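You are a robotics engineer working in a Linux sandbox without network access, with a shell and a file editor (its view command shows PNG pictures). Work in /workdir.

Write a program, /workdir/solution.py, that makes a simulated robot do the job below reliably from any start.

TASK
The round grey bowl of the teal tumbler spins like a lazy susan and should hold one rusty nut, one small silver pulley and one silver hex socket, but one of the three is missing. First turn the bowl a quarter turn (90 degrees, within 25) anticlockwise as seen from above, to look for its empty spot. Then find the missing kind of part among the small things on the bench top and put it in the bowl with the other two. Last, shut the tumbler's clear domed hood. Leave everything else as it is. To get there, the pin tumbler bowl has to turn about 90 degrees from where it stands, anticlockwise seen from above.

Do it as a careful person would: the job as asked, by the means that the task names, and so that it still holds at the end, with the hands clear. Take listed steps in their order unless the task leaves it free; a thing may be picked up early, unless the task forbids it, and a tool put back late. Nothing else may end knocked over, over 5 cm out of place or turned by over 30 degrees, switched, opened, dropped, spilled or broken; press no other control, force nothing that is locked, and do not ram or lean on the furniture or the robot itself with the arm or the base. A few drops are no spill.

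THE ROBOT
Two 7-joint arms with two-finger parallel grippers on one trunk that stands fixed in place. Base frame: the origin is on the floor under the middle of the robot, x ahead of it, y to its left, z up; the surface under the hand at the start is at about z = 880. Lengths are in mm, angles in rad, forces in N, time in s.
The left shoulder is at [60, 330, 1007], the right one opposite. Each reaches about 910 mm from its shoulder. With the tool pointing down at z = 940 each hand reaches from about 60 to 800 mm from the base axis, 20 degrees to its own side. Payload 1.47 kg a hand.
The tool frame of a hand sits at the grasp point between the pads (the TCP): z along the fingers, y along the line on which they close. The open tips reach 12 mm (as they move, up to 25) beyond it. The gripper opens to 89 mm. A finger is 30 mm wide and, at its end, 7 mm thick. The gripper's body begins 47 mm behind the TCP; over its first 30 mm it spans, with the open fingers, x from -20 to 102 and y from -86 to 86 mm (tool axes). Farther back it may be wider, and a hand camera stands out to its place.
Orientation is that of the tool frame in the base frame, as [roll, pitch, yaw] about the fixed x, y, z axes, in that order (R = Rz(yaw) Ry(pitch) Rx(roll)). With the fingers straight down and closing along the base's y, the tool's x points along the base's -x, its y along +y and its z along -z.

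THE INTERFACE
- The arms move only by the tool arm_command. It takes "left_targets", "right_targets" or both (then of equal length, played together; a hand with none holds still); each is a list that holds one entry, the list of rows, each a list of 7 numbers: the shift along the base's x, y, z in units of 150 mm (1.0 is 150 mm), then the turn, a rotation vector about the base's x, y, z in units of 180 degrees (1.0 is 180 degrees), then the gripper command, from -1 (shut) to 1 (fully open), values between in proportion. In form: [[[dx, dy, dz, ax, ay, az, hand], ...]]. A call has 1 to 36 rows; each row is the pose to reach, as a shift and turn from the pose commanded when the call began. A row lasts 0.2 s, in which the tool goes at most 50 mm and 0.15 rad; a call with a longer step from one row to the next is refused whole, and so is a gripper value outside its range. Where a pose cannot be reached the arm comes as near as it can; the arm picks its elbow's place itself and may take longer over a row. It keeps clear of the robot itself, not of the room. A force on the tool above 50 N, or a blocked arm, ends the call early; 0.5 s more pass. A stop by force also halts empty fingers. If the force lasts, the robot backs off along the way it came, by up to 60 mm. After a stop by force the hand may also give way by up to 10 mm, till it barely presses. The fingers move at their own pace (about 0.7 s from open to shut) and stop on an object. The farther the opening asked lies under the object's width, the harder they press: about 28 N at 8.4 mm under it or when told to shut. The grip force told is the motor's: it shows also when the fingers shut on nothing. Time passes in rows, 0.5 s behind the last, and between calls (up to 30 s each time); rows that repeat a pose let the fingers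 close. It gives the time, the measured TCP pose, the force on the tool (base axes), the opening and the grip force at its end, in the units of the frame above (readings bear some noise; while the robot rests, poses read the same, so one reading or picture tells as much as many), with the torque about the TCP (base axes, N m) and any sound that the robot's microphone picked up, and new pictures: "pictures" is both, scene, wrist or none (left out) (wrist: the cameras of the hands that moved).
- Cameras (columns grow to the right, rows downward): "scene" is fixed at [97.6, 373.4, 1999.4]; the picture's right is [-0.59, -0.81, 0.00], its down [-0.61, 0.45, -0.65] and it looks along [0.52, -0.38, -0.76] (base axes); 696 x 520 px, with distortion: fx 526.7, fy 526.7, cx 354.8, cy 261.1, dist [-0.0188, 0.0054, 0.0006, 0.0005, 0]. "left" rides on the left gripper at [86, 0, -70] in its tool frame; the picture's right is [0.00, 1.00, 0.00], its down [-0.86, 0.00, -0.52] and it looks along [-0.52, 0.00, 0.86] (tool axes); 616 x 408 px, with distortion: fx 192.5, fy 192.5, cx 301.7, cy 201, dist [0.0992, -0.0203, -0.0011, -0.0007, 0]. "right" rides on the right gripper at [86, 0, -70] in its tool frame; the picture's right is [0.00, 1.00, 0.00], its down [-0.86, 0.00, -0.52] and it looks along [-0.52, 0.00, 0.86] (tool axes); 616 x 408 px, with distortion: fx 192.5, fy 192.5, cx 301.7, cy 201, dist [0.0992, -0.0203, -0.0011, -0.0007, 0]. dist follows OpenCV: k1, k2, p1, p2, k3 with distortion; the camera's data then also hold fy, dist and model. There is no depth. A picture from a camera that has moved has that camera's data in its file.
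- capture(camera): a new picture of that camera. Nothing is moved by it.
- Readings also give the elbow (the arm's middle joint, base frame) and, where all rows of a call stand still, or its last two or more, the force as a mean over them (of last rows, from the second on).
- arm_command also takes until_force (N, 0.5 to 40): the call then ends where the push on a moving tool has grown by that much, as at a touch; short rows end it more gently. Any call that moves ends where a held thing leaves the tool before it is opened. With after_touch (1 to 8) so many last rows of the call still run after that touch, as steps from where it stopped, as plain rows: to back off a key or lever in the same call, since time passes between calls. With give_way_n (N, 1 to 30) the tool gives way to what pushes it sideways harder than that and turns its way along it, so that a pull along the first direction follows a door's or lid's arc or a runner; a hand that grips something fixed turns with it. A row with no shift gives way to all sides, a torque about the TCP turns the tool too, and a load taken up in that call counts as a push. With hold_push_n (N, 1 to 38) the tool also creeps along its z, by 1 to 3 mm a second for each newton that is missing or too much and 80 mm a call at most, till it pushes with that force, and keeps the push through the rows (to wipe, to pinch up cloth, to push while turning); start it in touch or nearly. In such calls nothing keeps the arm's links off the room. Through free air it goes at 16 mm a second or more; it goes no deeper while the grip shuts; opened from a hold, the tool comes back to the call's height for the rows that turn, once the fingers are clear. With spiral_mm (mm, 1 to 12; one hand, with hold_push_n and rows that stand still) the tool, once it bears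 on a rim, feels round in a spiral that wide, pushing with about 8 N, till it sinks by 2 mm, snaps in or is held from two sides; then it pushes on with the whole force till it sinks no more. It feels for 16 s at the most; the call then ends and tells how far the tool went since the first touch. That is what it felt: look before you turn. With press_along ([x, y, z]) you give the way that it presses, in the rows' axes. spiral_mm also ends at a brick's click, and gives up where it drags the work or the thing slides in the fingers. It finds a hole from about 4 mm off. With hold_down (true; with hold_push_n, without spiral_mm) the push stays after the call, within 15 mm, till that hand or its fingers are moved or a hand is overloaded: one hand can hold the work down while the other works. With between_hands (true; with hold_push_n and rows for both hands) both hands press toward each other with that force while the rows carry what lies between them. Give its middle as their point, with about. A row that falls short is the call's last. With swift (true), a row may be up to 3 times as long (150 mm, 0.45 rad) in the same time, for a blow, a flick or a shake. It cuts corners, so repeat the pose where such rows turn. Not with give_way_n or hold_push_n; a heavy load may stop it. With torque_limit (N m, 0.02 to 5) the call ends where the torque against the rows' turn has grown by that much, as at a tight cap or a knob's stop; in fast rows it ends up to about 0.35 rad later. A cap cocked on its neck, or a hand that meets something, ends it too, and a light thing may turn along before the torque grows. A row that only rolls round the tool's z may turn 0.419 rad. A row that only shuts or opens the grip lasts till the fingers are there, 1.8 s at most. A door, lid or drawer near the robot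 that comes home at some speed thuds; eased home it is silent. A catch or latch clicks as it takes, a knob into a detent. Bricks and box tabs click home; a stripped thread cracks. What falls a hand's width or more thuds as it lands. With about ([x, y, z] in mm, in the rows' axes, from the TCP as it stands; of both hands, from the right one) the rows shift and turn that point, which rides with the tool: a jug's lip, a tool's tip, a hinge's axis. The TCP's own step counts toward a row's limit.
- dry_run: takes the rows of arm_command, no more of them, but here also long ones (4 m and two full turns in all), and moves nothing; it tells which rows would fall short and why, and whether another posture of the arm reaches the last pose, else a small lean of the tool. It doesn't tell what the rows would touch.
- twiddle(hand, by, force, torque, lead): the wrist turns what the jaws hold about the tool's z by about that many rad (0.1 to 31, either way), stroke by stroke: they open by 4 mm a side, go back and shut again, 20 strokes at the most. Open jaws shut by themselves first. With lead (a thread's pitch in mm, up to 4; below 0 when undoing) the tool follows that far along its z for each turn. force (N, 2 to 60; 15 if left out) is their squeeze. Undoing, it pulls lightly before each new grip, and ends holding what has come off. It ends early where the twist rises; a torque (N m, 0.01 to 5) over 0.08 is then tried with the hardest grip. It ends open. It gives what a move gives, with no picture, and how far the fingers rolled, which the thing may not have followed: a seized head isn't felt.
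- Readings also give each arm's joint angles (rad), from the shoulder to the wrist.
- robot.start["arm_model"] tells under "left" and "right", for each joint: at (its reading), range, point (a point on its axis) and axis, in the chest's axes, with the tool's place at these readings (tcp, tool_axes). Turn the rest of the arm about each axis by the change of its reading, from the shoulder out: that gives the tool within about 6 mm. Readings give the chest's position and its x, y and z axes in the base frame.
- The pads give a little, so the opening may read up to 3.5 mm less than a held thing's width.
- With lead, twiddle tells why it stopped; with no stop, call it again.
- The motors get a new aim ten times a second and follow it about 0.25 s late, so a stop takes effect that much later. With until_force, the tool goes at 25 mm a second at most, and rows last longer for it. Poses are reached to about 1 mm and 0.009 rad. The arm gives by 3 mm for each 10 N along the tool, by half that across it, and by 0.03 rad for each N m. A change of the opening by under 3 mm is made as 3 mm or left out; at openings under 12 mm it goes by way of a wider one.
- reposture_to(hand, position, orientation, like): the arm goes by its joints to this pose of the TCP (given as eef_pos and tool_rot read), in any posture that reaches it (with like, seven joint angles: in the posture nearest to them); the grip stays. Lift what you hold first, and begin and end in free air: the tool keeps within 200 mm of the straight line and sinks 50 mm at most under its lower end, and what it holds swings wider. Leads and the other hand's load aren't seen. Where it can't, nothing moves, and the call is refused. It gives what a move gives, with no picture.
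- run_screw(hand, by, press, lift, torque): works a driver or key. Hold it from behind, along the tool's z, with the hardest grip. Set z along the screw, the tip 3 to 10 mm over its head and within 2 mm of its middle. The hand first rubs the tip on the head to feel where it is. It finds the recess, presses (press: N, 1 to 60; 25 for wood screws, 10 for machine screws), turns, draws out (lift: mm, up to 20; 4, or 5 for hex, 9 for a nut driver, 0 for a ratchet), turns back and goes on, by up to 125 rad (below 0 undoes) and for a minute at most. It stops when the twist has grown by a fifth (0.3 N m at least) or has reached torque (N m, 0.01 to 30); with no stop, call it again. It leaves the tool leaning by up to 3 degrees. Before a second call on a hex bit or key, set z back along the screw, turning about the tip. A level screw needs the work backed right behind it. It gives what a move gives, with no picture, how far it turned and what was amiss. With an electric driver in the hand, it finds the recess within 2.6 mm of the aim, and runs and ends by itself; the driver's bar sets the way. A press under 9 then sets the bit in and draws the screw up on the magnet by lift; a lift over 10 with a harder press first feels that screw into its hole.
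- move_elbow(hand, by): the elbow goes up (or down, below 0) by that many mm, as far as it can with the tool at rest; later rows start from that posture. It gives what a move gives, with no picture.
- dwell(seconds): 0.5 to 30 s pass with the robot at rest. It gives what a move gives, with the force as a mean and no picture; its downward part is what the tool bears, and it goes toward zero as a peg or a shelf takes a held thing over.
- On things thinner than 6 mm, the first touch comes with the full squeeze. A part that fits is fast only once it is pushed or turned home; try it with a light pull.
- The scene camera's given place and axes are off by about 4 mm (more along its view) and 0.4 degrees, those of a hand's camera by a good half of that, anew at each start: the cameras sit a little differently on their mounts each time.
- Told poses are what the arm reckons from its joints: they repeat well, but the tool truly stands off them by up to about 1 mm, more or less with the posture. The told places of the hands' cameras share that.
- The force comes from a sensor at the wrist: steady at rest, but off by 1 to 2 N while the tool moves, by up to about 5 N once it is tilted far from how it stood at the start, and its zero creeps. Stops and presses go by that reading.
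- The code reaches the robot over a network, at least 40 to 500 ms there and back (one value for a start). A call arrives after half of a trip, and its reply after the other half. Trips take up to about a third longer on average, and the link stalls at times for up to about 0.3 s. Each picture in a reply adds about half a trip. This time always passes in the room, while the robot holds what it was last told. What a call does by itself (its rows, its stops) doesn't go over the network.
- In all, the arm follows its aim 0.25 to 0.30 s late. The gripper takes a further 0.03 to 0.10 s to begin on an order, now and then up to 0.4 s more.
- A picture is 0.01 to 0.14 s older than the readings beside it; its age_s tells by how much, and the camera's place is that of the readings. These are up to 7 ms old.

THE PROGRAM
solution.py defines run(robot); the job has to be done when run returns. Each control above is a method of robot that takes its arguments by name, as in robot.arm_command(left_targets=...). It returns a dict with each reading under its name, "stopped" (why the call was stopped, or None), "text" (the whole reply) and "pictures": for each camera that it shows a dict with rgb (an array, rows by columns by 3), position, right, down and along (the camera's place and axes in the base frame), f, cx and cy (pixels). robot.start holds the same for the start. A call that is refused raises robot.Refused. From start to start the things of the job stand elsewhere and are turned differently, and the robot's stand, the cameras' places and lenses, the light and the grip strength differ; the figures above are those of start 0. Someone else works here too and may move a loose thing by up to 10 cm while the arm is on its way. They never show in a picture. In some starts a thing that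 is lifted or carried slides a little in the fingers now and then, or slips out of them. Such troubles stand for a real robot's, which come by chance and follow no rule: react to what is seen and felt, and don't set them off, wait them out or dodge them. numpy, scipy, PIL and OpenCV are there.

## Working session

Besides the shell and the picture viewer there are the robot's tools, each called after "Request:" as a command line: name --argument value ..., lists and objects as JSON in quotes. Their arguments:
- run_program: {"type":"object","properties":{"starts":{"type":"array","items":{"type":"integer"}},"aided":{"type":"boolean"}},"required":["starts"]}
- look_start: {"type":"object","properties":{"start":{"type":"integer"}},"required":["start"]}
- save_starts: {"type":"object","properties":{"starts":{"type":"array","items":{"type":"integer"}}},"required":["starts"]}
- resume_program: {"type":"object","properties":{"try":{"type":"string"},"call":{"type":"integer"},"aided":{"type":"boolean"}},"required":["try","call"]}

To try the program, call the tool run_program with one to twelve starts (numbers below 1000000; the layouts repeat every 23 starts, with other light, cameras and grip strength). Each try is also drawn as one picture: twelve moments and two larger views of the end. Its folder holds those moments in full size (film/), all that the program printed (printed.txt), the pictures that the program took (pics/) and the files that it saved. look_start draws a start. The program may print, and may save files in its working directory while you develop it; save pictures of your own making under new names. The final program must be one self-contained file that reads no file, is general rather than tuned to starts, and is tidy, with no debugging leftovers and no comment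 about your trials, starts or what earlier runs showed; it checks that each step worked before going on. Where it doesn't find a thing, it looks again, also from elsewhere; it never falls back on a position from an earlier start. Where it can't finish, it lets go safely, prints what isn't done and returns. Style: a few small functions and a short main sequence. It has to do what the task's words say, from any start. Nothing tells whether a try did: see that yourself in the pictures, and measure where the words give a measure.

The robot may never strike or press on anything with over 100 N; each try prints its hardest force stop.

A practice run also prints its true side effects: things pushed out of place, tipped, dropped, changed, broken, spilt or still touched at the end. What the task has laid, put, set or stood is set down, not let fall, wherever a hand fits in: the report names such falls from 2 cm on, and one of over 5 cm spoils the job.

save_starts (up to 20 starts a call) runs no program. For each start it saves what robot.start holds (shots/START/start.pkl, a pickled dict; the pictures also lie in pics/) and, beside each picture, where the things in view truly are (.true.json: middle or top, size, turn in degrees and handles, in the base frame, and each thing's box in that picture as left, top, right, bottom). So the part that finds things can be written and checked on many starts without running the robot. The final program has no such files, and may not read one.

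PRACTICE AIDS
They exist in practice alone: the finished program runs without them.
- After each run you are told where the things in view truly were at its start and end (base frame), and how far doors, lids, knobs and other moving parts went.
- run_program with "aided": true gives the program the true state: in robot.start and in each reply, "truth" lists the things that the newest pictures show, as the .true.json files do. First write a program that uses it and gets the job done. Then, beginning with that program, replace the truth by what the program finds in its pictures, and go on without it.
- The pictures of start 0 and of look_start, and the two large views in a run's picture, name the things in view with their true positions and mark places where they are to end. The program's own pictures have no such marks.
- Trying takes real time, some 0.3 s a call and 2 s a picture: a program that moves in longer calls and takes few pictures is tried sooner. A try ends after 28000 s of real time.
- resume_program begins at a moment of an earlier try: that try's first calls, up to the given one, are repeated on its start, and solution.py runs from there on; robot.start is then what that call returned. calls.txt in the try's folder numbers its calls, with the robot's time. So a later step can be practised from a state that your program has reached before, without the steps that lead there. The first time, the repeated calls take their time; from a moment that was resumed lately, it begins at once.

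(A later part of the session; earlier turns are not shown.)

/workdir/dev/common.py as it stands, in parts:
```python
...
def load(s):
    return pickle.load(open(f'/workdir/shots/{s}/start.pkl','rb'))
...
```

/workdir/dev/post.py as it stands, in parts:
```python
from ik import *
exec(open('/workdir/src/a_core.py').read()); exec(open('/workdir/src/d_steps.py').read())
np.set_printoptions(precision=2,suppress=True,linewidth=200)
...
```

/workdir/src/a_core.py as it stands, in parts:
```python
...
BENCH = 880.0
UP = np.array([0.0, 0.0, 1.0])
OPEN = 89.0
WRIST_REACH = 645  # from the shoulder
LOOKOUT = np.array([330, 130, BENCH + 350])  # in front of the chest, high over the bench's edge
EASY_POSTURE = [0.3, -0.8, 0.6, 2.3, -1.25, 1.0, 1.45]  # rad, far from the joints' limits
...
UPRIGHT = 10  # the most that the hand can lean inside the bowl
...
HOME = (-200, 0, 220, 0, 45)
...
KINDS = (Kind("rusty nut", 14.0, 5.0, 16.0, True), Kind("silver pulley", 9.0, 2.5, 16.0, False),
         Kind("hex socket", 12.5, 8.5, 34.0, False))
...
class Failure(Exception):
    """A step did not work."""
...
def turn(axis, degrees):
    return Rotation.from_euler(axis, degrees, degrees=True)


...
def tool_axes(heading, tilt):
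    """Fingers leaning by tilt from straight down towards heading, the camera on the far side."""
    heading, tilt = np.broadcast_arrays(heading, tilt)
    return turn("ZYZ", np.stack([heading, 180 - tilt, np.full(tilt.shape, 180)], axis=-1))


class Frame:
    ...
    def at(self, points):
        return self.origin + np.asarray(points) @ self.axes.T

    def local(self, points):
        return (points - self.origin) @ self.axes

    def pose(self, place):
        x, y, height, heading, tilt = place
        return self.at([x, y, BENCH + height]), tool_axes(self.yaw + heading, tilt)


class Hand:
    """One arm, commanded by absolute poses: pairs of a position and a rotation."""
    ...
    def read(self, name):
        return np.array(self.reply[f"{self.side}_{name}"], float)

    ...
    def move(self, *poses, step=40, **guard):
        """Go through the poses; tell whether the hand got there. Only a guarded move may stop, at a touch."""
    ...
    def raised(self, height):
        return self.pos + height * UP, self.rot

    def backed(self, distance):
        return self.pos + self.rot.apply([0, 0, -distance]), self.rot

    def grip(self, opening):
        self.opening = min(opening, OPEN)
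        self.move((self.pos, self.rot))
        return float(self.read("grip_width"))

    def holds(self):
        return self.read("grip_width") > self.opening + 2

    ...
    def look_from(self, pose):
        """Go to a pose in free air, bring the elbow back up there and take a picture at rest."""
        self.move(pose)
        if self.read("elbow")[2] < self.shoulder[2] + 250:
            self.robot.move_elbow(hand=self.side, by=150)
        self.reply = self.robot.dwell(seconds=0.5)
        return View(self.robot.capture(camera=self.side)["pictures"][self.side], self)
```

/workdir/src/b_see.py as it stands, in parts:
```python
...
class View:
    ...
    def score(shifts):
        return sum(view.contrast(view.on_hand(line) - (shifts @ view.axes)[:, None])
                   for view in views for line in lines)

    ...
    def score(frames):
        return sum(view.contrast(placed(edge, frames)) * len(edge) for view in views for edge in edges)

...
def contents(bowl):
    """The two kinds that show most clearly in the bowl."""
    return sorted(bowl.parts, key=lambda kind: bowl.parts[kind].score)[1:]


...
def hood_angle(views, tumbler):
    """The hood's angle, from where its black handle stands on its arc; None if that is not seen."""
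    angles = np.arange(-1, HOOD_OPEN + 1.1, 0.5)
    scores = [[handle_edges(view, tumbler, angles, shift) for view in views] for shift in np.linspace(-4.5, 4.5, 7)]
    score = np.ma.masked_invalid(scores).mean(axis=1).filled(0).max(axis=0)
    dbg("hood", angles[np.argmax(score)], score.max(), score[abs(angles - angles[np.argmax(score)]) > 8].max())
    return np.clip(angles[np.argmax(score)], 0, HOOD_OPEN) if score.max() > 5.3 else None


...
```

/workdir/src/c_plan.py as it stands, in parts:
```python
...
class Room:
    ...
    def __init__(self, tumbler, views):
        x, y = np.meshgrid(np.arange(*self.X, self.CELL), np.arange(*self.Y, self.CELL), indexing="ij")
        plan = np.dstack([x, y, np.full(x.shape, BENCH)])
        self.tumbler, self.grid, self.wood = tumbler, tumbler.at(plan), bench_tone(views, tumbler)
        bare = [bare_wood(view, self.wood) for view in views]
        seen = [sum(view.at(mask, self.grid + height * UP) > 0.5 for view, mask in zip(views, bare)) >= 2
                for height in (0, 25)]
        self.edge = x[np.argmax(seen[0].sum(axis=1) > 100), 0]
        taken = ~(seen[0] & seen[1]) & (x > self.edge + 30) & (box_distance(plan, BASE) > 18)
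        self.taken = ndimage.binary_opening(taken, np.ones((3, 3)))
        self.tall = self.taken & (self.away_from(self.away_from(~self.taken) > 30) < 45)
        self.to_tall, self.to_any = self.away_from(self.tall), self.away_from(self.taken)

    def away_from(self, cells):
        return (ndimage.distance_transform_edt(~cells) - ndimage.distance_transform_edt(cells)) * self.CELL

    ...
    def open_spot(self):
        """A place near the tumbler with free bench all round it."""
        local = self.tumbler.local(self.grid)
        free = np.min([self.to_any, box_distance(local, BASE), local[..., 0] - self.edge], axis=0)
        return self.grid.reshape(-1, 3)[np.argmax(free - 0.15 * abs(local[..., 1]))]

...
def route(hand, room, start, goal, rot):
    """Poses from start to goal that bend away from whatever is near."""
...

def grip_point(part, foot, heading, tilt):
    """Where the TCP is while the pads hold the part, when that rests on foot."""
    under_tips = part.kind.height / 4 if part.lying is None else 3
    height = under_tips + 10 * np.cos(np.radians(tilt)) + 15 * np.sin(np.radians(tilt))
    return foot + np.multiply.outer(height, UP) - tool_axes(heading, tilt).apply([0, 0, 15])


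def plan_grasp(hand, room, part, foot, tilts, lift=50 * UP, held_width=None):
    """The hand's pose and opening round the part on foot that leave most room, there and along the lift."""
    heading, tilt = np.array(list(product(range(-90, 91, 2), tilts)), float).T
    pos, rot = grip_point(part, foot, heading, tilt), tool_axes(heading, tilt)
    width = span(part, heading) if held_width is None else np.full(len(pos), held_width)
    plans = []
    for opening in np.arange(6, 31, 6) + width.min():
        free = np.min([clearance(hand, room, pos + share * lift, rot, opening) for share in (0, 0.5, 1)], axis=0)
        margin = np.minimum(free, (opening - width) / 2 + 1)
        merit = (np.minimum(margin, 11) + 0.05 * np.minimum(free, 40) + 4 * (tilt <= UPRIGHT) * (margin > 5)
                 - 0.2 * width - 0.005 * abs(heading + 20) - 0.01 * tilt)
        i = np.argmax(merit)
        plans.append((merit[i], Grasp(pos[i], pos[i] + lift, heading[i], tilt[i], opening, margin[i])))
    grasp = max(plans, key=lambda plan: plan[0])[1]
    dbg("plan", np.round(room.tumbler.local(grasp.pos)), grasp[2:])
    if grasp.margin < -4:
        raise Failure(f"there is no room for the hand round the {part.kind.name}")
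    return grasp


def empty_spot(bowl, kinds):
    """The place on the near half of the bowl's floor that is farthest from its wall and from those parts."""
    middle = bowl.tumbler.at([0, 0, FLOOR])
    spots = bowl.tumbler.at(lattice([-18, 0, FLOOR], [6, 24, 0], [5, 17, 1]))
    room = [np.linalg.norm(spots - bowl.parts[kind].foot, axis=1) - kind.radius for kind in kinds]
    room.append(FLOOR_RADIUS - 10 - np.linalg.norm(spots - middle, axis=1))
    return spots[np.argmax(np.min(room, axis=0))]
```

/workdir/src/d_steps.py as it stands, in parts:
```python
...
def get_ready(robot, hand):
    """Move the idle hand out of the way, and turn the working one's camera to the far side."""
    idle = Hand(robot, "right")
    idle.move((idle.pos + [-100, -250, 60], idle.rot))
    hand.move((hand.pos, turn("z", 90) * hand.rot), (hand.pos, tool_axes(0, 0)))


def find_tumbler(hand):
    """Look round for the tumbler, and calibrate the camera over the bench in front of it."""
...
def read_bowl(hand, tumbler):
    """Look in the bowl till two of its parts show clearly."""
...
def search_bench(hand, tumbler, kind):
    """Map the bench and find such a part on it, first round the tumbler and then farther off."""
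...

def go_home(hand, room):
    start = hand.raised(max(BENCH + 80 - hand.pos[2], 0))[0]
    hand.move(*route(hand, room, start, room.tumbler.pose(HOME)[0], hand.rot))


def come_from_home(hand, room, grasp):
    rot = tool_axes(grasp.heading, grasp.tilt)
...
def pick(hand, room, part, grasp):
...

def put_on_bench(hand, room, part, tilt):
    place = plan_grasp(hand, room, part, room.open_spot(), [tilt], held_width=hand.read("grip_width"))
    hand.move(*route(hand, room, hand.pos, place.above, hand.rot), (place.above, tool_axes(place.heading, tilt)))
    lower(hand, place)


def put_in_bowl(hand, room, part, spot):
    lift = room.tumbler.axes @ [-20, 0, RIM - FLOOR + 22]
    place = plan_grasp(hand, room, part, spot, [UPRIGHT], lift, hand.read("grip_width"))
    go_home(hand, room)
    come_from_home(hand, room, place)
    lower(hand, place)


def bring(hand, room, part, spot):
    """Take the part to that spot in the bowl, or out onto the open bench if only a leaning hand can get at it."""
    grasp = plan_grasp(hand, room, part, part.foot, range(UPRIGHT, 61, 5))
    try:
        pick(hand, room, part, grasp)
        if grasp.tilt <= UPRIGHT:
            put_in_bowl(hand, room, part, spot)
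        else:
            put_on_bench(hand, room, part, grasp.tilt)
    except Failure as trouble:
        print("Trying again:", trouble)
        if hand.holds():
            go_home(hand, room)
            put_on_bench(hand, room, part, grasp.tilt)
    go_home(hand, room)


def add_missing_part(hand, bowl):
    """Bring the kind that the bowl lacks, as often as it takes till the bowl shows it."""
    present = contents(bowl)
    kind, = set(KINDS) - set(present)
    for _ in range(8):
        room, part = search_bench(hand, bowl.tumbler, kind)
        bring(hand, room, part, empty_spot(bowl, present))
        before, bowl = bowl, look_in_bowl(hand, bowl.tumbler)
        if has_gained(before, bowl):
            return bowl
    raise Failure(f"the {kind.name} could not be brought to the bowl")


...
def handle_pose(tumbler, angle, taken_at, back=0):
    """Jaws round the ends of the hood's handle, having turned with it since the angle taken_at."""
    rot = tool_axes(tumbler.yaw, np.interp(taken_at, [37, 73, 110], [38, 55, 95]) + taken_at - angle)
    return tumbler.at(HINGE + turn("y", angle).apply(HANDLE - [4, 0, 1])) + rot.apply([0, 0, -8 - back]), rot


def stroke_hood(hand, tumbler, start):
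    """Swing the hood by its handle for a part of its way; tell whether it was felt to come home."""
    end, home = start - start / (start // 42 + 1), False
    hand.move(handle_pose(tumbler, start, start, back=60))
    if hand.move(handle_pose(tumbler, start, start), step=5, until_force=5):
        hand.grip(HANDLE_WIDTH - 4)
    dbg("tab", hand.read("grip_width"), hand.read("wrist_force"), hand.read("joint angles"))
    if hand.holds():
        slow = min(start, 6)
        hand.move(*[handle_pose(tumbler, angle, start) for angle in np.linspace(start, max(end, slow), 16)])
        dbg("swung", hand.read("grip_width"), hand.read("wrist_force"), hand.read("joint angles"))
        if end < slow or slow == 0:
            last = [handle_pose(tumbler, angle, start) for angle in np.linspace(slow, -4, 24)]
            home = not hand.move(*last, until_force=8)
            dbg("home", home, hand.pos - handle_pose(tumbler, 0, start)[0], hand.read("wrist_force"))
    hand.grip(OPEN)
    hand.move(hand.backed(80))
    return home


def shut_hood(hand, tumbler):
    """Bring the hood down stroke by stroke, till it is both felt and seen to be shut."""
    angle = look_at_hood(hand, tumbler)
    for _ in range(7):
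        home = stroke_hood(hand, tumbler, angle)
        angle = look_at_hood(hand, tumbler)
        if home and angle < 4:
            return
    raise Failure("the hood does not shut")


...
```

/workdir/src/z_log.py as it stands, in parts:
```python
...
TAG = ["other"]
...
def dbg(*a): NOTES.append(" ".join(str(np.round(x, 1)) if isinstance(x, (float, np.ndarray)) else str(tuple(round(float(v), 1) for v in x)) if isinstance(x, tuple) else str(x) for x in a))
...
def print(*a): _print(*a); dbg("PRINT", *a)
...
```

```bash
cd /workdir && cp -r src old/src_ctx4a && python - <<'E'
def edit(p,*pairs):
    s=open(p).read()
    for a,b in pairs:
        assert s.count(a)==1,(p,a,s.count(a)); s=s.replace(a,b)
    open(p,'w').write(s)
edit('src/b_see.py',("if score.max() > 5.3 else None","if score.max() > 6 else None"))
edit('src/c_plan.py',
('''        self.tall = self.taken & (self.away_from(self.away_from(~self.taken) > 30) < 45)
        self.to_tall, self.to_any = self.away_from(self.tall), self.away_from(self.taken)
''','''        self.to_tall, self.to_any = self.away_from(ndimage.grey_opening(self.taken, 25)), self.away_from(self.taken)
'''),
('''    heading, tilt = np.array(list(product(range(-90, 91, 2), tilts)), float).T
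    pos, rot = grip_point(part, foot, heading, tilt), tool_axes(heading, tilt)
''','''    heading, tilt, short = np.array(list(product(range(-90, 91, 2), tilts, (0, 7))), float).T
    pos, rot = grip_point(part, foot, heading, tilt, short), tool_axes(heading, tilt)
'''),
("- 0.2 * width - 0.005","- 0.2 * width - 0.6 * short - 0.005"),
('''def grip_point(part, foot, heading, tilt):
    """Where the TCP is while the pads hold the part, when that rests on foot."""''','''def grip_point(part, foot, heading, tilt, short):
    """Where the TCP is while the pads hold the part on foot, their middle stopping short of it by so much."""'''),
('''    return foot + np.multiply.outer(height, UP) - tool_axes(heading, tilt).apply([0, 0, 15])''',
'''    pads = turn("z", heading[:, None]).apply(np.column_stack([-short, 0 * short, height]))
    return foot + pads - tool_axes(heading, tilt).apply([0, 0, 15])'''),
)
edit('src/d_steps.py',
('''def go_home(hand, room):
    start = hand.raised(max(BENCH + 80 - hand.pos[2], 0))[0]
    hand.move(*route(hand, room, start, room.tumbler.pose(HOME)[0], hand.rot))
''','''def go_home(hand, room):
    """Keep low till in front of the tumbler, and rise there."""
    start, home = hand.raised(max(BENCH + 80 - hand.pos[2], 0))[0], room.tumbler.pose(HOME)[0]
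    way = route(hand, room, start, np.append(home[:2], start[2]), hand.rot)
    hand.move(*way, (home, hand.rot), step=CARRY_STEP)
'''),
('''def put_on_bench(hand, room, part, tilt):
    place = plan_grasp(hand, room, part, room.open_spot(), [tilt], held_width=hand.read("grip_width"))
    hand.move(*route(hand, room, hand.pos, place.above, hand.rot), (place.above, tool_axes(place.heading, tilt)))
''','''def put_on_bench(hand, room, part):
    tilt = np.degrees(np.arccos(hand.rot.apply([0, 0, 1]) @ -UP))
    place = plan_grasp(hand, room, part, room.open_spot(), [tilt], held_width=hand.read("grip_width"))
    way = route(hand, room, hand.pos, place.above, hand.rot)
    hand.move(*way, (place.above, tool_axes(place.heading, tilt)), step=CARRY_STEP)
'''),
('''        else:
            put_on_bench(hand, room, part, grasp.tilt)
    except Failure as trouble:
        print("Trying again:", trouble)
        if hand.holds():
            go_home(hand, room)
            put_on_bench(hand, room, part, grasp.tilt)
    go_home(hand, room)
''','''        else:
            put_on_bench(hand, room, part)
    except Failure as trouble:
        print("Trying again:", trouble)
    with suppress(Failure):
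        if hand.holds():
            go_home(hand, room)
            put_on_bench(hand, room, part)
    if hand.holds():
        raise Failure(f"the {part.kind.name} cannot be set down")
    go_home(hand, room)
'''),
("for _ in range(8):\n        room, part","for _ in range(16):\n        room, part"),
("if hand.move(handle_pose(tumbler, start, start), step=5, until_force=5):","if hand.move(handle_pose(tumbler, start, start), step=5, until_force=8):"),
("for _ in range(7):\n        home =","for _ in range(9):\n        home ="),
("if home and angle < 4:","if home and angle < 3:"),
)
edit('src/a_core.py',("WRIST_REACH = 645  # from the shoulder\n","WRIST_REACH = 645  # from the shoulder\n"))
E
grep -n "def route" -A12 src/c_plan.py | tail -3
```

```text
121-
122-
123-def span(part, heading):
```

```bash
cd /workdir && sed -i 's/, step=CARRY_STEP//' src/d_steps.py && python - <<'E'
p='/workdir/src/d_steps.py'; s=open(p).read()
s=s.replace('''    way = route(hand, room, start, np.append(home[:2], start[2]), hand.rot)
    hand.move(*way, (home, hand.rot))
''','''    hand.move(*route(hand, room, start, np.append(home[:2], start[2]), hand.rot), (home, hand.rot))
''').replace('''    way = route(hand, room, hand.pos, place.above, hand.rot)
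    hand.move(*way, (place.above, tool_axes(place.heading, tilt)))
''','''    hand.move(*route(hand, room, hand.pos, place.above, hand.rot), (place.above, tool_axes(place.heading, tilt)))
''')
open(p,'w').write(s)
E
cat > dev/e_stress.py <<'E'

SOCKN = "sixteen millimeter hex socket"
def lay(hand, room, part, spot, heading, flat):
    tilt = 72 if flat and part.lying is None else 10
    rot = tool_axes(heading, tilt)
    pos = spot + [0, 0, (14 if tilt == 10 and part.lying is None else 26 if tilt > 10 else 4) + 10 * np.cos(np.radians(tilt)) + 15 * np.sin(np.radians(tilt))] - rot.apply([0, 0, 15])
    go_home(hand, room)
    hand.move(*route(hand, room, pos + 50 * UP, room.tumbler.pose(HOME)[0], rot)[::-1])
    hand.move((pos - 6 * UP, rot), step=5, until_force=3)
    hand.grip(45)
    hand.move(hand.raised(50))
    go_home(hand, room)

def where(hand, tumbler, spot):
    TAG[0] = "cheat"
    l = tumbler.local(spot)
    hand.look_from(tumbler.pose((-260, np.clip(l[1], -330, 420), 250, -20 if l[1] < -250 else 20 if l[1] > 300 else 0, 30)))
    return np.array(STATE[SOCKN]["centre"], float)

def shove(hand, tumbler, c, wall):
    rot = tool_axes(0, 50); hand.opening = 0
    p = np.array([c[0] - 35, c[1], BENCH + 19]) - rot.apply([0, 0, 25])
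    hand.move((p + 60 * UP, rot), (p, rot))
    hand.move((np.array([tumbler.origin[0] + wall - 25 - 25, p[1], p[2]]), rot), step=4, until_force=3)
    hand.move(hand.backed(60), hand.raised(150))

def run(robot):
    hand = Hand(robot, "left")
    get_ready(robot, hand)
    bowl = read_bowl(hand, find_tumbler(hand)); tumbler = bowl.tumbler; kind = KINDS[2]
    rng = np.random.default_rng(int(robot.start["pictures"]["left"]["rgb"].sum()))
    cases = [((-215, 75), -90, True, -104), ((-215, -300), -90, True, -114), ((-230, 330), 90, True, -130), ((-305, rng.uniform(-300, 200)), 0, True, None),
             ((-247, -12), 0, False, None), ((-215, -60), -90, True, -131), ((-150, 190), 0, True, None), ((-260, -470), -45, True, None), ((-250, 600), 30, True, None)]
    todo = [cases[i] for i in rng.permutation(len(cases))[:4]]; fails = 0
    while fails < 5:
        try:
            room, part = search_bench(hand, tumbler, kind)
            t = STATE[SOCKN]; dbg("TRUE", tumbler.local(np.array(t["centre"])), t.get("turn"), t.get("yaw"))
            grasp = plan_grasp(hand, room, part, part.foot, range(UPRIGHT, 61, 5))
        except Failure as trouble:
            t = STATE[SOCKN]; print("LOST", trouble, tumbler.local(np.array(t["centre"]))); return
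        try:
            pick(hand, room, part, grasp)
            if grasp.tilt > UPRIGHT:
                put_on_bench(hand, room, part); go_home(hand, room); continue
            if not todo:
                put_in_bowl(hand, room, part, empty_spot(bowl, contents(bowl))); go_home(hand, room); return
            xy, heading, flat, wall = case = todo[0]
            spot = tumbler.at([*xy, BENCH]); dbg("CASE", str(case))
            lay(hand, room, part, spot, heading, flat); todo.pop(0)
            if wall:
                shove(hand, tumbler, where(hand, tumbler, spot), wall); go_home(hand, room)
        except Failure as trouble:
            print("Again:", str(trouble)[:60]); fails += 1
            go_home(hand, room)
            if hand.holds(): put_on_bench(hand, room, part); go_home(hand, room); todo = todo[1:]
E
cat src/a_core.py src/b_see.py src/c_plan.py src/d_steps.py dev/e_stress.py src/z_log.py > solution.py; python -m py_compile solution.py; python - <<'E'
import pickle
log=pickle.load(open('/workdir/runs/010_start24/log.pkl','rb')); print(log[-1]['state']['sixteen millimeter hex socket'])
E
```

```text
{'name': 'sixteen millimeter hex socket', 'centre': [451.0, 203.0, 893.0], 'size': [25.0, 25.0, 34.0], 'yaw': -20.0, 'tilt': 90, 'foot_top_z': [877.0, 909.0]}
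```

Request:
run_program --starts '[24,25,31,34]' --aided true

```text
start 24: the program ran to its end; ended at 814 s after 504 calls; force stops 0; side effects: none; picture: runs/013_start24/film.png
truly, at the start (base frame, mm): pin tumbler bowl middle [614.0, 130.0, 988.0], turned to -0.0 degrees (shut 0.0, open 360.0); sixteen millimeter hex socket middle [317.0, -24.0, 897.0], turned -134.0 degrees; pin tumbler bowl floor top [614.0, 130.0, 976.0], turned -90.0 degrees; pin tumbler hood middle [716.0, 130.0, 1227.0], turned to 110.0 degrees (shut 0.0, open 110.0); paint shaker lid middle [609.0, -250.0, 1124.0], turned to -0.0 degrees (shut 0.0, open 110.0); settled yellow quart paint can middle [375.0, -450.0, 941.0], turned -90.0 degrees; powder coat oven door middle [485.0, 570.0, 1068.0], turned to -0.0 degrees (shut 0.0, open 85.0); paint shaker timer dial middle [491.0, -332.0, 924.0], turned to 0.0 degrees (shut 0.0, open 120.0); powder coat oven timer dial middle [481.0, 448.0, 924.0], turned to 0.0 degrees (shut 0.0, open 120.0); paint shaker cradle middle [614.0, -250.0, 998.0], slid to -0.0 (shut -30.0, open 30.0); lead screw coupler middle [508.0, 300.0, 892.0], turned 90.0 degrees; pin tumbler start button middle [506.0, 190.0, 905.0], slid to -0.0 (shut 0.0, open 3.0); paint shaker start button middle [496.0, -170.0, 905.0], slid to -0.0 (shut 0.0, open 3.0); belt pulley middle [584.0, 130.0, 984.0], turned 90.0 degrees; powder coat oven heat dial middle [481.0, 570.0, 924.0], turned to 0.0 degrees (shut 0.0, open 120.0); paint shaker middle [620.0, -250.0, 1000.0], turned -90.0 degrees
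truly, at the end (base frame, mm): pin tumbler bowl middle [614.0, 130.0, 988.0], turned to 0.1 degrees (shut 0.0, open 360.0); sixteen millimeter hex socket middle [604.0, 152.0, 989.0], turned -154.0 degrees; pin tumbler bowl floor top [614.0, 130.0, 976.0], turned -90.0 degrees; pin tumbler hood middle [716.0, 130.0, 1227.0], turned to 110.0 degrees (shut 0.0, open 110.0); belt pulley middle [578.0, 127.0, 984.0], turned 88.0 degrees; pin tumbler timer dial middle [501.0, 68.0, 924.0], turned to 0.0 degrees (shut 0.0, open 120.0); pin tumbler start button middle [506.0, 190.0, 905.0], slid to -0.0 (shut 0.0, open 3.0); pin tumbler middle [620.0, 130.0, 990.0], turned -90.0 degrees; lead screw coupler middle [508.0, 300.0, 892.0], turned 90.0 degrees; paint shaker start button middle [496.0, -170.0, 905.0], slid to -0.0 (shut 0.0, open 3.0); powder coat oven timer dial middle [481.0, 448.0, 924.0], turned to 0.0 degrees (shut 0.0, open 120.0); settled yellow quart paint can middle [375.0, -450.0, 941.0], turned -90.0 degrees; frothy silicone cup middle [365.0, -730.0, 920.0], turned 90.0 degrees; paint shaker lid middle [609.0, -250.0, 1124.0], turned to -0.0 degrees (shut 0.0, open 110.0); paint shaker cradle middle [614.0, -250.0, 998.0], slid to -0.0 (shut -30.0, open 30.0); powder coat oven door middle [485.0, 570.0, 1068.0], turned to -0.0 degrees (shut 0.0, open 85.0)
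truly, parts that move: pin tumbler bowl turns from 0 (shut) to 360 (open) degrees: -0 at the start, -0 to 0.1 on the way, 0.1 at the end; pin tumbler hood turns from 0 (shut) to 110 (open) degrees: 110 at the start, 110 to 110 on the way, 110 at the end; paint shaker lid turns from 0 (shut) to 110 (open) degrees: -0 at the start, -0 to -0 on the way, -0 at the end; powder coat oven door turns from 0 (shut) to 85 (open) degrees: -0 at the start, -0 to -0 on the way, -0 at the end; paint shaker timer dial turns from 0 (shut) to 120 (open) degrees: 0 at the start, 0 to 0 on the way, 0 at the end; powder coat oven timer dial turns from 0 (shut) to 120 (open) degrees: 0 at the start, 0 to 0 on the way, 0 at the end; paint shaker cradle slides from -30 (shut) to 30 (open) mm: -0 at the start, -0 to -0 on the way, -0 at the end; pin tumbler start button slides from 0 (shut) to 3 (open) mm: -0 at the start, -0 to -0 on the way, -0 at the end
Again: the fingers missed the hex socket
Again: the hand met something on its way to the hex socket
Again: the hand met something on its way to the hex socket

start 25: the program ran to its end; ended at 844 s after 592 calls; force stops 6, the hardest at 80 N; side effects: oven lid is still touched; picture: runs/013_start25/film.png
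truly, at the start (base frame, mm): pin tumbler bowl middle [664.0, 130.0, 988.0], turned to -0.0 degrees (shut 0.0, open 360.0); sixteen millimeter hex socket middle [431.0, -46.0, 897.0], turned 10.0 degrees; pin tumbler bowl floor top [664.0, 130.0, 976.0], turned -90.0 degrees; pin tumbler hood middle [766.0, 130.0, 1227.0], turned to 110.0 degrees (shut 0.0, open 110.0); settled yellow quart paint can middle [425.0, -450.0, 941.0], turned -90.0 degrees; powder coat oven door middle [535.0, 570.0, 1068.0], turned to -0.0 degrees (shut 0.0, open 85.0); paint shaker lid middle [659.0, -250.0, 1124.0], turned to -0.0 degrees (shut 0.0, open 110.0); paint shaker timer dial middle [541.0, -332.0, 924.0], turned to 0.0 degrees (shut 0.0, open 120.0); powder coat oven timer dial middle [531.0, 448.0, 924.0], turned to 0.0 degrees (shut 0.0, open 120.0); lead screw coupler middle [558.0, 300.0, 892.0], turned 90.0 degrees; paint shaker cradle middle [664.0, -250.0, 998.0], slid to -0.0 (shut -30.0, open 30.0); pin tumbler start button middle [556.0, 190.0, 905.0], slid to -0.0 (shut 0.0, open 3.0); paint shaker start button middle [546.0, -170.0, 905.0], slid to -0.0 (shut 0.0, open 3.0); powder coat oven heat dial middle [531.0, 570.0, 924.0], turned to 0.0 degrees (shut 0.0, open 120.0); belt pulley middle [634.0, 130.0, 984.0], turned 90.0 degrees
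truly, at the end (base frame, mm): pin tumbler bowl middle [664.0, 130.0, 988.0], turned to -0.0 degrees (shut 0.0, open 360.0); pin tumbler bowl floor top [664.0, 130.0, 976.0], turned -90.0 degrees; pin tumbler hood middle [766.0, 130.0, 1227.0], turned to 110.0 degrees (shut 0.0, open 110.0); powder coat oven heat dial middle [543.0, 609.0, 924.0], turned to 0.0 degrees (shut 0.0, open 120.0); powder coat oven start button middle [561.0, 728.0, 905.0], slid to -0.0 (shut 0.0, open 3.0); powder coat oven door middle [547.0, 608.0, 1068.0], turned to -0.0 degrees (shut 0.0, open 85.0); oak slat middle [390.0, 750.0, 884.0], turned 90.0 degrees; powder coat oven middle [682.0, 595.0, 1022.0], turned -96.0 degrees; powder coat oven timer dial middle [531.0, 487.0, 924.0], turned to 0.0 degrees (shut 0.0, open 120.0); glue brush middle [455.0, 878.0, 884.0], turned 94.0 degrees; laser engraver timer dial middle [511.0, 918.0, 924.0], turned to 0.0 degrees (shut 0.0, open 120.0); maple slat middle [385.0, 950.0, 884.0], turned 107.0 degrees; lead screw coupler middle [558.0, 300.0, 892.0], turned 90.0 degrees; laser engraver power dial middle [511.0, 1070.0, 924.0], turned to 0.0 degrees (shut 0.0, open 120.0); laser engraver cord middle [876.0, 855.0, 936.0]; laser engraver hood middle [639.0, 1070.0, 1060.0], turned to -0.0 degrees (shut 0.0, open 110.0)
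truly, parts that move: pin tumbler bowl turns from 0 (shut) to 360 (open) degrees: -0 at the start, -0 to -0 on the way, -0 at the end; pin tumbler hood turns from 0 (shut) to 110 (open) degrees: 110 at the start, 110 to 110 on the way, 110 at the end; powder coat oven door turns from 0 (shut) to 85 (open) degrees: -0 at the start, -0 to -0 on the way, -0 at the end; paint shaker lid turns from 0 (shut) to 110 (open) degrees: -0 at the start, -0 to -0 on the way, -0 at the end; paint shaker timer dial turns from 0 (shut) to 120 (open) degrees: 0 at the start, 0 to 0 on the way, 0 at the end; powder coat oven timer dial turns from 0 (shut) to 120 (open) degrees: 0 at the start, 0 to 0 on the way, 0 at the end; paint shaker cradle slides from -30 (shut) to 30 (open) mm: -0 at the start, -0 to -0 on the way, -0 at the end; pin tumbler start button slides from 0 (shut) to 3 (open) mm: -0 at the start, -0 to -0 on the way, -0 at the end
Again: stopped in row 28 (left hand): the force on the tool passed 
Again: stopped in row 27 (left hand): the force on the tool passed 
Again: stopped in row 18 (left hand): the force on the tool passed 
Again: stopped in row 19 (left hand): the force on the tool passed 
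Again: stopped in row 35 (left hand): the force on the tool passed 
CRASH row 10 (left hand): the force on the tool passed its limit at 58 N (the readings are from after the stop); the commanded pose is now the measured one

start 31: the program ran to its end; ended at 453 s after 340 calls; force stops 0; side effects: none; picture: runs/013_start31/film.png
truly, at the start (base frame, mm): pin tumbler bowl middle [664.0, 30.0, 988.0], turned to -0.0 degrees (shut 0.0, open 360.0); sixteen millimeter hex socket middle [371.0, -300.0, 897.0], turned 143.0 degrees; pin tumbler bowl floor top [664.0, 30.0, 976.0], turned -90.0 degrees; pin tumbler hood middle [766.0, 30.0, 1227.0], turned to 110.0 degrees (shut 0.0, open 110.0); powder coat oven door middle [535.0, 470.0, 1068.0], turned to -0.0 degrees (shut 0.0, open 85.0); paint shaker lid middle [659.0, -350.0, 1124.0], turned to -0.0 degrees (shut 0.0, open 110.0); powder coat oven timer dial middle [531.0, 348.0, 924.0], turned to 0.0 degrees (shut 0.0, open 120.0); settled yellow quart paint can middle [425.0, -550.0, 941.0], turned -90.0 degrees; paint shaker timer dial middle [541.0, -432.0, 924.0], turned to 0.0 degrees (shut 0.0, open 120.0); powder coat oven heat dial middle [531.0, 470.0, 924.0], turned to 0.0 degrees (shut 0.0, open 120.0); paint shaker start button middle [546.0, -270.0, 905.0], slid to -0.0 (shut 0.0, open 3.0); paint shaker cradle middle [664.0, -350.0, 998.0], slid to -0.0 (shut -30.0, open 30.0); lead screw coupler middle [558.0, 200.0, 892.0], turned 90.0 degrees; paint shaker middle [670.0, -350.0, 1000.0], turned -90.0 degrees
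truly, at the end (base frame, mm): pin tumbler bowl middle [664.0, 30.0, 988.0], turned to -0.0 degrees (shut 0.0, open 360.0); sixteen millimeter hex socket middle [413.0, 20.0, 893.0], turned -80.0 degrees; pin tumbler bowl floor top [664.0, 30.0, 976.0], turned -90.0 degrees; pin tumbler hood middle [766.0, 30.0, 1227.0], turned to 110.0 degrees (shut 0.0, open 110.0); belt pulley middle [634.0, 30.0, 984.0], turned 90.0 degrees; pin tumbler timer dial middle [551.0, -32.0, 924.0], turned to 0.0 degrees (shut 0.0, open 120.0); pin tumbler start button middle [556.0, 90.0, 905.0], slid to -0.0 (shut 0.0, open 3.0); pin tumbler middle [670.0, 30.0, 990.0], turned -90.0 degrees; lead screw coupler middle [558.0, 200.0, 892.0], turned 90.0 degrees; paint shaker start button middle [546.0, -270.0, 905.0], slid to -0.0 (shut 0.0, open 3.0); powder coat oven timer dial middle [531.0, 348.0, 924.0], turned to 0.0 degrees (shut 0.0, open 120.0); settled yellow quart paint can middle [425.0, -550.0, 941.0], turned -90.0 degrees; paint shaker lid middle [659.0, -350.0, 1124.0], turned to -0.0 degrees (shut 0.0, open 110.0); powder coat oven door middle [535.0, 470.0, 1068.0], turned to -0.0 degrees (shut 0.0, open 85.0); paint shaker cradle middle [664.0, -357.0, 998.0], slid to 7.5 (shut -30.0, open 30.0)
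truly, parts that move: pin tumbler bowl turns from 0 (shut) to 360 (open) degrees: -0 at the start, -0 to -0 on the way, -0 at the end; pin tumbler hood turns from 0 (shut) to 110 (open) degrees: 110 at the start, 110 to 110 on the way, 110 at the end; powder coat oven door turns from 0 (shut) to 85 (open) degrees: -0 at the start, -0 to -0 on the way, -0 at the end; paint shaker lid turns from 0 (shut) to 110 (open) degrees: -0 at the start, -0 to -0 on the way, -0 at the end; powder coat oven timer dial turns from 0 (shut) to 120 (open) degrees: 0 at the start, 0 to 0 on the way, 0 at the end; paint shaker timer dial turns from 0 (shut) to 120 (open) degrees: 0 at the start, 0 to 0 on the way, 0 at the end; powder coat oven heat dial turns from 0 (shut) to 120 (open) degrees: 0 at the start, 0 to 0 on the way, 0 at the end; paint shaker start button slides from 0 (shut) to 3 (open) mm: -0 at the start, -0 to 1.3 on the way, -0 at the end
Again: stopped in row 6 (left hand): the held thing left the tool; 
Again: stopped in row 7 (left hand): the held thing left the tool; 
Again: stopped in row 5 (left hand): the held thing left the tool; 
Again: stopped in row 6 (left hand): the held thing left the tool; 
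Again: stopped in row 9 (left hand): the held thing left the tool;

start 34: the program ran to its end; ended at 387 s after 268 calls; force stops 0; side effects: none; picture: runs/013_start34/film.png
truly, at the start (base frame, mm): pin tumbler bowl middle [714.0, 130.0, 988.0], turned to -0.0 degrees (shut 0.0, open 360.0); sixteen millimeter hex socket middle [508.0, 77.0, 897.0], turned 77.0 degrees; pin tumbler bowl floor top [714.0, 130.0, 976.0], turned -90.0 degrees; pin tumbler hood middle [816.0, 130.0, 1227.0], turned to 110.0 degrees (shut 0.0, open 110.0); settled yellow quart paint can middle [475.0, -450.0, 941.0], turned -90.0 degrees; powder coat oven door middle [585.0, 570.0, 1068.0], turned to -0.0 degrees (shut 0.0, open 85.0); paint shaker timer dial middle [591.0, -332.0, 924.0], turned to 0.0 degrees (shut 0.0, open 120.0); paint shaker lid middle [709.0, -250.0, 1124.0], turned to -0.0 degrees (shut 0.0, open 110.0); powder coat oven timer dial middle [581.0, 448.0, 924.0], turned to 0.0 degrees (shut 0.0, open 120.0); lead screw coupler middle [608.0, 300.0, 892.0], turned 90.0 degrees
truly, at the end (base frame, mm): pin tumbler bowl middle [714.0, 130.0, 988.0], turned to -0.0 degrees (shut 0.0, open 360.0); sixteen millimeter hex socket middle [564.0, 450.0, 892.0], turned 179.0 degrees; pin tumbler bowl floor top [714.0, 130.0, 976.0], turned -90.0 degrees; pin tumbler hood middle [816.0, 130.0, 1227.0], turned to 110.0 degrees (shut 0.0, open 110.0); belt pulley middle [684.0, 130.0, 984.0], turned 90.0 degrees; pin tumbler timer dial middle [601.0, 68.0, 924.0], turned to 0.0 degrees (shut 0.0, open 120.0); pin tumbler start button middle [606.0, 190.0, 905.0], slid to -0.0 (shut 0.0, open 3.0); pin tumbler middle [720.0, 130.0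, 990.0], turned -90.0 degrees; lead screw coupler middle [608.0, 300.0, 892.0], turned 90.0 degrees; powder coat oven timer dial middle [581.0, 448.0, 924.0], turned to 7.0 degrees (shut 0.0, open 120.0); paint shaker start button middle [596.0, -170.0, 905.0], slid to -0.0 (shut 0.0, open 3.0); paint shaker lid middle [709.0, -250.0, 1124.0], turned to -0.0 degrees (shut 0.0, open 110.0); paint shaker cradle middle [714.0, -250.0, 998.0], slid to -0.0 (shut -30.0, open 30.0); powder coat oven door middle [585.0, 570.0, 1068.0], turned to -0.0 degrees (shut 0.0, open 85.0); settled yellow quart paint can middle [475.0, -450.0, 941.0], turned -90.0 degrees
truly, parts that move: pin tumbler bowl turns from 0 (shut) to 360 (open) degrees: -0 at the start, -0 to -0 on the way, -0 at the end; pin tumbler hood turns from 0 (shut) to 110 (open) degrees: 110 at the start, 110 to 110 on the way, 110 at the end; powder coat oven door turns from 0 (shut) to 85 (open) degrees: -0 at the start, -0 to -0 on the way, -0 at the end; paint shaker timer dial turns from 0 (shut) to 120 (open) degrees: 0 at the start, 0 to 0 on the way, 0 at the end; paint shaker lid turns from 0 (shut) to 110 (open) degrees: -0 at the start, -0 to -0 on the way, -0 at the end; powder coat oven timer dial turns from 0 (shut) to 120 (open) degrees: 0 at the start, 0 to 7.5 on the way, 7 at the end; pin tumbler timer dial turns from 0 (shut) to 120 (open) degrees: 0 at the start, 0 to 0 on the way, 0 at the end; pin tumbler start button slides from 0 (shut) to 3 (open) mm: -0 at the start, -0 to -0 on the way, -0 at the end
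Again: the hand met something on its way to the hex socket
Again: the hand met something on its way to the hex socket
Again: the hand met something on its way to the hex socket
Again: the hand met something on its way to the hex socket
Again: the hand met something on its way to the hex socket
```

```bash
cd /workdir; for s in 24 25 31 34; do echo == $s; grep -v -E "^(bowl|rough|touched|PRINT)" runs/013_start$s/notes.txt | cut -c1-130 | sed 's/stopped: stopped in row//; s/(left hand): the//' | head -48; done
```

```text
== 24
parts 0.87 [-295. -153.] None 0.48 [-94. 259.] 0 0.48 [-114.  397.] 90
TRUE [-298.  -154.8  897. ] None -134.0
plan [-297. -152.  916.] (-20.0, 10.0, 49.0, 13.0)
width 0.0 [ 0.4  0.3 -0.2]
parts 0.98 [-254. -216.] None 0.43 [-133.  329.] 80 0.37 [-114.  167.] 80
TRUE [-258.  -217.8  897. ] None -132.0
plan [-256. -214.  916.] (-52.0, 10.0, 49.0, 13.0)
width 24.8 [-0.1  0.1  0.1]
CASE ((-150, 190), 0, True, None)
parts 0.79 [-159.  197.] 0 0.43 [-133.  330.] 80 0.36 [-114.  168.] 80
TRUE [-161.   193.2  893. ] None -88.0
plan [-162.  197.  910.] (0.0, 10.0, 49.0, 13.0)
width 24.8 [-0.2  0.7  0.4]
CASE ((-215, -60), -90, True, -131)
   [ 156  12  force on the tool changed [0.1, 0.7, 0.6] ]
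parts 0.84 [-149.  -58.] 90 0.48 [-89. 259.] 0 0.43 [-133.  330.] 80
TRUE [-152.   -59.8  892. ] None 180.0
plan [-152.  -57.  910.] (-16.0, 10.0, 55.0, 8.7)
width 34.3 [0.1 0.5 0.4]
CASE ((-215, 75), -90, True, -104)
   [ 211  12  force on the tool changed [0.1, 1.2, 0.8] ]
   [ 220 ['heard: click'] ]
   [ 220  28  force on the tool changed [-0.7, 1.1, 1.4] ]
parts 0.68 [-126.   80.] 0 0.43 [-133.  330.] 80 0.37 [-114.  167.] 80
TRUE [-129.    77.2  892. ] None 87.0
plan [-135.   78.  910.] (10.0, 10.0, 49.0, 8.3)
   [ 262  8  force on the tool changed  [-0.7, 0.4, 1.1] ]
parts 0.69 [-126.   80.] 0 0.49 [-94. 259.] 0 0.42 [-130.  347.] 80
TRUE [-129.    77.2  892. ] None 87.0
plan [-135.   78.  910.] (10.0, 10.0, 49.0, 8.3)
   [ 303  8  force on the tool changed  [-0.3, 0.5, 1.0] ]
parts 0.69 [-126.   79.] 0 0.43 [-133.  330.] 80 0.37 [-114.  168.] 80
TRUE [-129.    77.2  892. ] None 87.0
plan [-139.   79.  912.] (0.0, 25.0, 49.0, 12.5)
width 25.1 [0.3 1.1 0.9]
plan [-218.  -82.  912.] (-20.0, 25.0, 49.1, 13.0)
   [ 349  10  force on the tool changed [-0.2, 0.7, 1.2] ]
parts 0.74 [-204.  -85.] 160 0.43 [-133.  329.] 80 0.36 [-108.  171.] None
TRUE [-208.   -85.8  893. ] None 70.0
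plan [-206.  -84.  910.] (-20.0, 10.0, 49.0, 13.0)
width 25.1 [-0.1  1.3  0.8]
CASE ((-215, -300), -90, True, -114)
   [ 397  12  force on the tool changed [0.2, 0.7, 0.8] ]
parts 0.64 [-134. -296.] 90 0.49 [-89. 259.] 0 0.42 [-133.  329.] 80
TRUE [-134.  -295.8  892. ] None 0.0
plan [-154. -296.  908.] (0.0, 60.0, 49.0, 7.9)
width 34.0 [0.  1.1 0.7]
plan [-225.  -85.  908.] (6.0, 60.0, 58.0, 13.0)
== 25
parts 0.94 [-231. -176.] None 0.48 [-113.  369.] 90 0.48 [-89. 259.] 0
TRUE [-233. -176.  897.] None 10.0
plan [-234. -176.  916.] (-10.0, 10.0, 49.0, 13.0)
width 25.2 [-0.1 -0.4 -0.3]
CASE ((-260, -470), -45, True, None)
parts 0.77 [-275. -475.] 140 0.51 [-113.  369.] 90 0.45 [-116.  467.] 80
TRUE [-277.8 -475.9  893. ] None -133.0
plan [-281. -464.  908.] (-60.0, 60.0, 55.0, 10.9)
width 24.8 [ 0.4  0.2 -0.2]
plan [-225.  -86.  908.] (2.0, 60.0, 48.8, 13.0)
   [ 111  11  force on the tool changed [-0.4, 0.1, -0.3] ]
parts 0.84 [-210.  -87.] 0 0.50 [-113.  369.] 90 0.47 [-113.  395.] 90
TRUE [-211.7  -87.1  892. ] None -88.0
plan [-213.  -87.  910.] (0.0, 10.0, 49.0, 13.0)
width 24.8 [ 0.5 -0.2 -0.4]
CASE ((-150, 190), 0, True, None)
   [ 158  12  force on the tool changed [0.1, 0.1, -0.1] ]
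parts 0.81 [-151.  192.] 0 0.49 [-113.  369.] 90 0.43 [-101.  263.] 170
TRUE [-150.9  188.8  892. ] None -90.0
plan [-154.  192.  910.] (0.0, 10.0, 55.0, 16.0)
width 24.8 [-0.1  0.1 -0.1]
CASE ((-305, 166.83965269921197), 0, True, None)
   [ 205  12  force on the tool changed [-0.2, -0.3, 0.1] ]
parts 0.54 [-300.  165.] 0 0.50 [-113.  369.] 90 0.47 [-117.  463.] 80
parts 0.68 [-118.  562.] 90 0.66 [-116.  576.] 90 0.58 [-299.  167.] 0
TRUE [-305.   166.2  892. ] None -90.0
plan [-119.  551.  911.] (86.0, 50.0, 37.0, -2.0)
   [ 284  28  force on the tool passed  [-3.3, -4.1, 2.5] ]
parts 0.52 [-301.  165.] 0 0.49 [-112.  369.] 90 0.47 [-91. 259.] 0
parts 0.67 [-117.  566.] 80 0.66 [-115.  577.] 90 0.56 [-300.  167.] 0
TRUE [-305.   166.2  892. ] None -90.0
plan [-118.  555.  911.] (86.0, 50.0, 31.0, -1.8)
   [ 361  27  force on the tool passed  [-1.3, -2.1, 0.4] ]
parts 0.53 [-300.  165.] 0 0.42 [-132.  329.] 80 0.35 [-114.  167.] 80
parts 0.66 [-117.  566.] 80 0.65 [-114.  588.] 90 0.57 [-300.  167.] 0
TRUE [-305.   166.2  892. ] None -90.0
plan [-129.  570.  908.] (-16.0, 60.0, 31.0, -1.7)
   [ 438  18  force on the tool passed  [-5.6, -3.0, 1.4] ]
parts 0.52 [-300.  166.] 0 0.50 [-105.  267.] 170 0.43 [-137.  335.] 80
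parts 0.67 [-119.  569.] 80 0.57 [-299.  167.] 0 0.57 [-115.  587.] 80
TRUE [-305.   166.2  892. ] None -90.0
plan [-132.  572.  908.] (-14.0, 60.0, 31.0, -1.3)
   [ 515  19  force on the tool passed  [0.7, 0.7, -0.5] ]
parts 0.51 [-300.  165.] 0 0.48 [-97. 293.] 170 0.40 [-135.  366.] 80
parts 0.66 [-104.  598.] 80 0.56 [-300.  167.] 0 0.54 [-100.  615.] 80
TRUE [-305.   166.2  892. ] None -90.0
plan [-117.  601.  908.] (-12.0, 60.0, 31.0, -0.9)
   [ 591  35  force on the tool passed  [-3.5, 0.7, 0.8] ]
== 31
parts 0.92 [-291. -330.] None 0.54 [-113.  370.] 90 0.45 [-95. 258.] 0
TRUE [-294.4 -330.3  897. ] None 143.0
plan [-292. -328.  916.] (-56.0, 10.0, 49.0, 13.0)
width 25.2 [-0.5  0.1  0.9]
CASE ((-215, -300), -90, True, -114)
parts 0.65 [-135. -289.] 90 0.52 [-114.  370.] 90 0.48 [-94. 259.] 0
TRUE [-135.4 -290.3  892. ] None 179.0
plan [-148. -289.  908.] (0.0, 60.0, 55.0, -0.1)
width 33.9 [-3.4 -1.3  5. ]
   [ 117 ['heard: click'] ]
   [ 117  6  held thing left the tool;  [-1.0, -0.2, 3.0] ]
parts 0.71 [-134. -363.] 20 0.46 [-97. 259.] 0 0.43 [-130.  347.] 80
TRUE [-135.4 -366.3  892. ] None -74.0
plan [-154. -363.  908.] (0.0, 60.0, 49.0, 7.9)
width 24.9 [-1.1  0.1  3.5]
plan [-225.  -86.  908.] (2.0, 60.0, 48.9, 13.0)
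   [ 161  7  held thing left the tool;  [-1.0, -0.3, 3.5] ]
parts 0.78 [-189. -295.] 0 0.53 [-113.  370.] 90 0.47 [-93. 260.] 0
TRUE [-194.4 -295.3  893. ] None -92.0
plan [-201. -295.  910.] (0.0, 55.0, 49.0, 13.0)
width 24.9 [-0.7  0.   3.2]
   [ 204  5  held thing left the tool;  [-0.6, 0.1, 2.9] ]
parts 0.78 [-184. -294.] 0 0.45 [-97. 258.] 0 0.42 [-130.  345.] 80
TRUE [-188.4 -294.3  893. ] None -88.0
plan [-196. -294.  910.] (0.0, 55.0, 49.0, 13.0)
width 24.9 [-1.1 -0.1  3.1]
plan [-224.  -86.  910.] (2.0, 55.0, 48.9, 13.0)
   [ 250  11  force on the tool changed [-0.8, -0.2, 3.6] ]
parts 0.77 [-211.  -86.] 10 0.48 [-91. 257.] 0 0.43 [-130.  345.] 80
TRUE [-215.4  -86.3  892. ] None -87.0
plan [-214.  -86.  910.] (10.0, 10.0, 49.0, 13.0)
width 25.2 [-0.3 -0.2  1.2]
   [ 295  6  held thing left the tool;  [-0.6, 0.4, 0.8] ]
parts 0.79 [-200.  -82.] 10 0.45 [-91. 260.] 0 0.42 [-130.  345.] 80
TRUE [-204.4  -83.3  893. ] None -82.0
plan [-203.  -82.  910.] (10.0, 10.0, 49.0, 13.0)
width 24.9 [-0.5  0.3  1.1]
CASE ((-230, 330), 90, True, -130)
   [ 339 ['heard: thud'] ]
   [ 339  9  held thing left the tool;  [-0.4, 0.0, 0.3] ]
== 34
parts 0.93 [-206.  -53.] None 0.47 [-103.  261.] 170 0.44 [-107.  263.] 170
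TRUE [-207.7  -53.8  897. ] None 77.0
plan [-208.  -51.  916.] (-40.0, 10.0, 49.0, 13.0)
width 25.2 [ 0.2 -0.2  0.4]
CASE ((-230, 330), 90, True, -130)
parts 0.67 [-149.  323.] 90 0.47 [-93. 258.] 0 0.42 [-152.  306.] 90
TRUE [-149.5  318.9  892. ] None 179.0
plan [-162.  323.  908.] (0.0, 60.0, 31.0, -0.5)
   [ 111  6  force on the tool changed  [0.6, 0.1, 0.5] ]
parts 0.65 [-149.  322.] 90 0.48 [-93. 258.] 0 0.44 [-107.  263.] 170
TRUE [-149.5  318.9  892. ] None 179.0
plan [-162.  322.  908.] (0.0, 60.0, 31.0, -0.5)
   [ 150  6  force on the tool changed  [0.4, -0.2, 1.3] ]
parts 0.65 [-148.  323.] 90 0.46 [-97. 258.] 0 0.43 [-107.  263.] 170
TRUE [-149.5  318.9  892. ] None 179.0
plan [-161.  323.  908.] (0.0, 60.0, 31.0, -0.5)
   [ 189  5  force on the tool changed  [0.1, 0.1, 0.5] ]
parts 0.66 [-149.  323.] 90 0.47 [-96. 259.] 0 0.44 [-107.  263.] 170
TRUE [-149.5  318.9  892. ] None 179.0
plan [-162.  323.  908.] (0.0, 60.0, 31.0, -0.5)
   [ 228  6  force on the tool changed  [0.5, -0.1, 0.7] ]
parts 0.67 [-149.  322.] 90 0.46 [-93. 258.] 0 0.42 [-107.  263.] 170
TRUE [-149.5  318.9  892. ] None 179.0
plan [-162.  322.  908.] (0.0, 60.0, 31.0, -0.6)
   [ 267  8  force on the tool changed  [0.6, -0.7, 1.6] ]
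```

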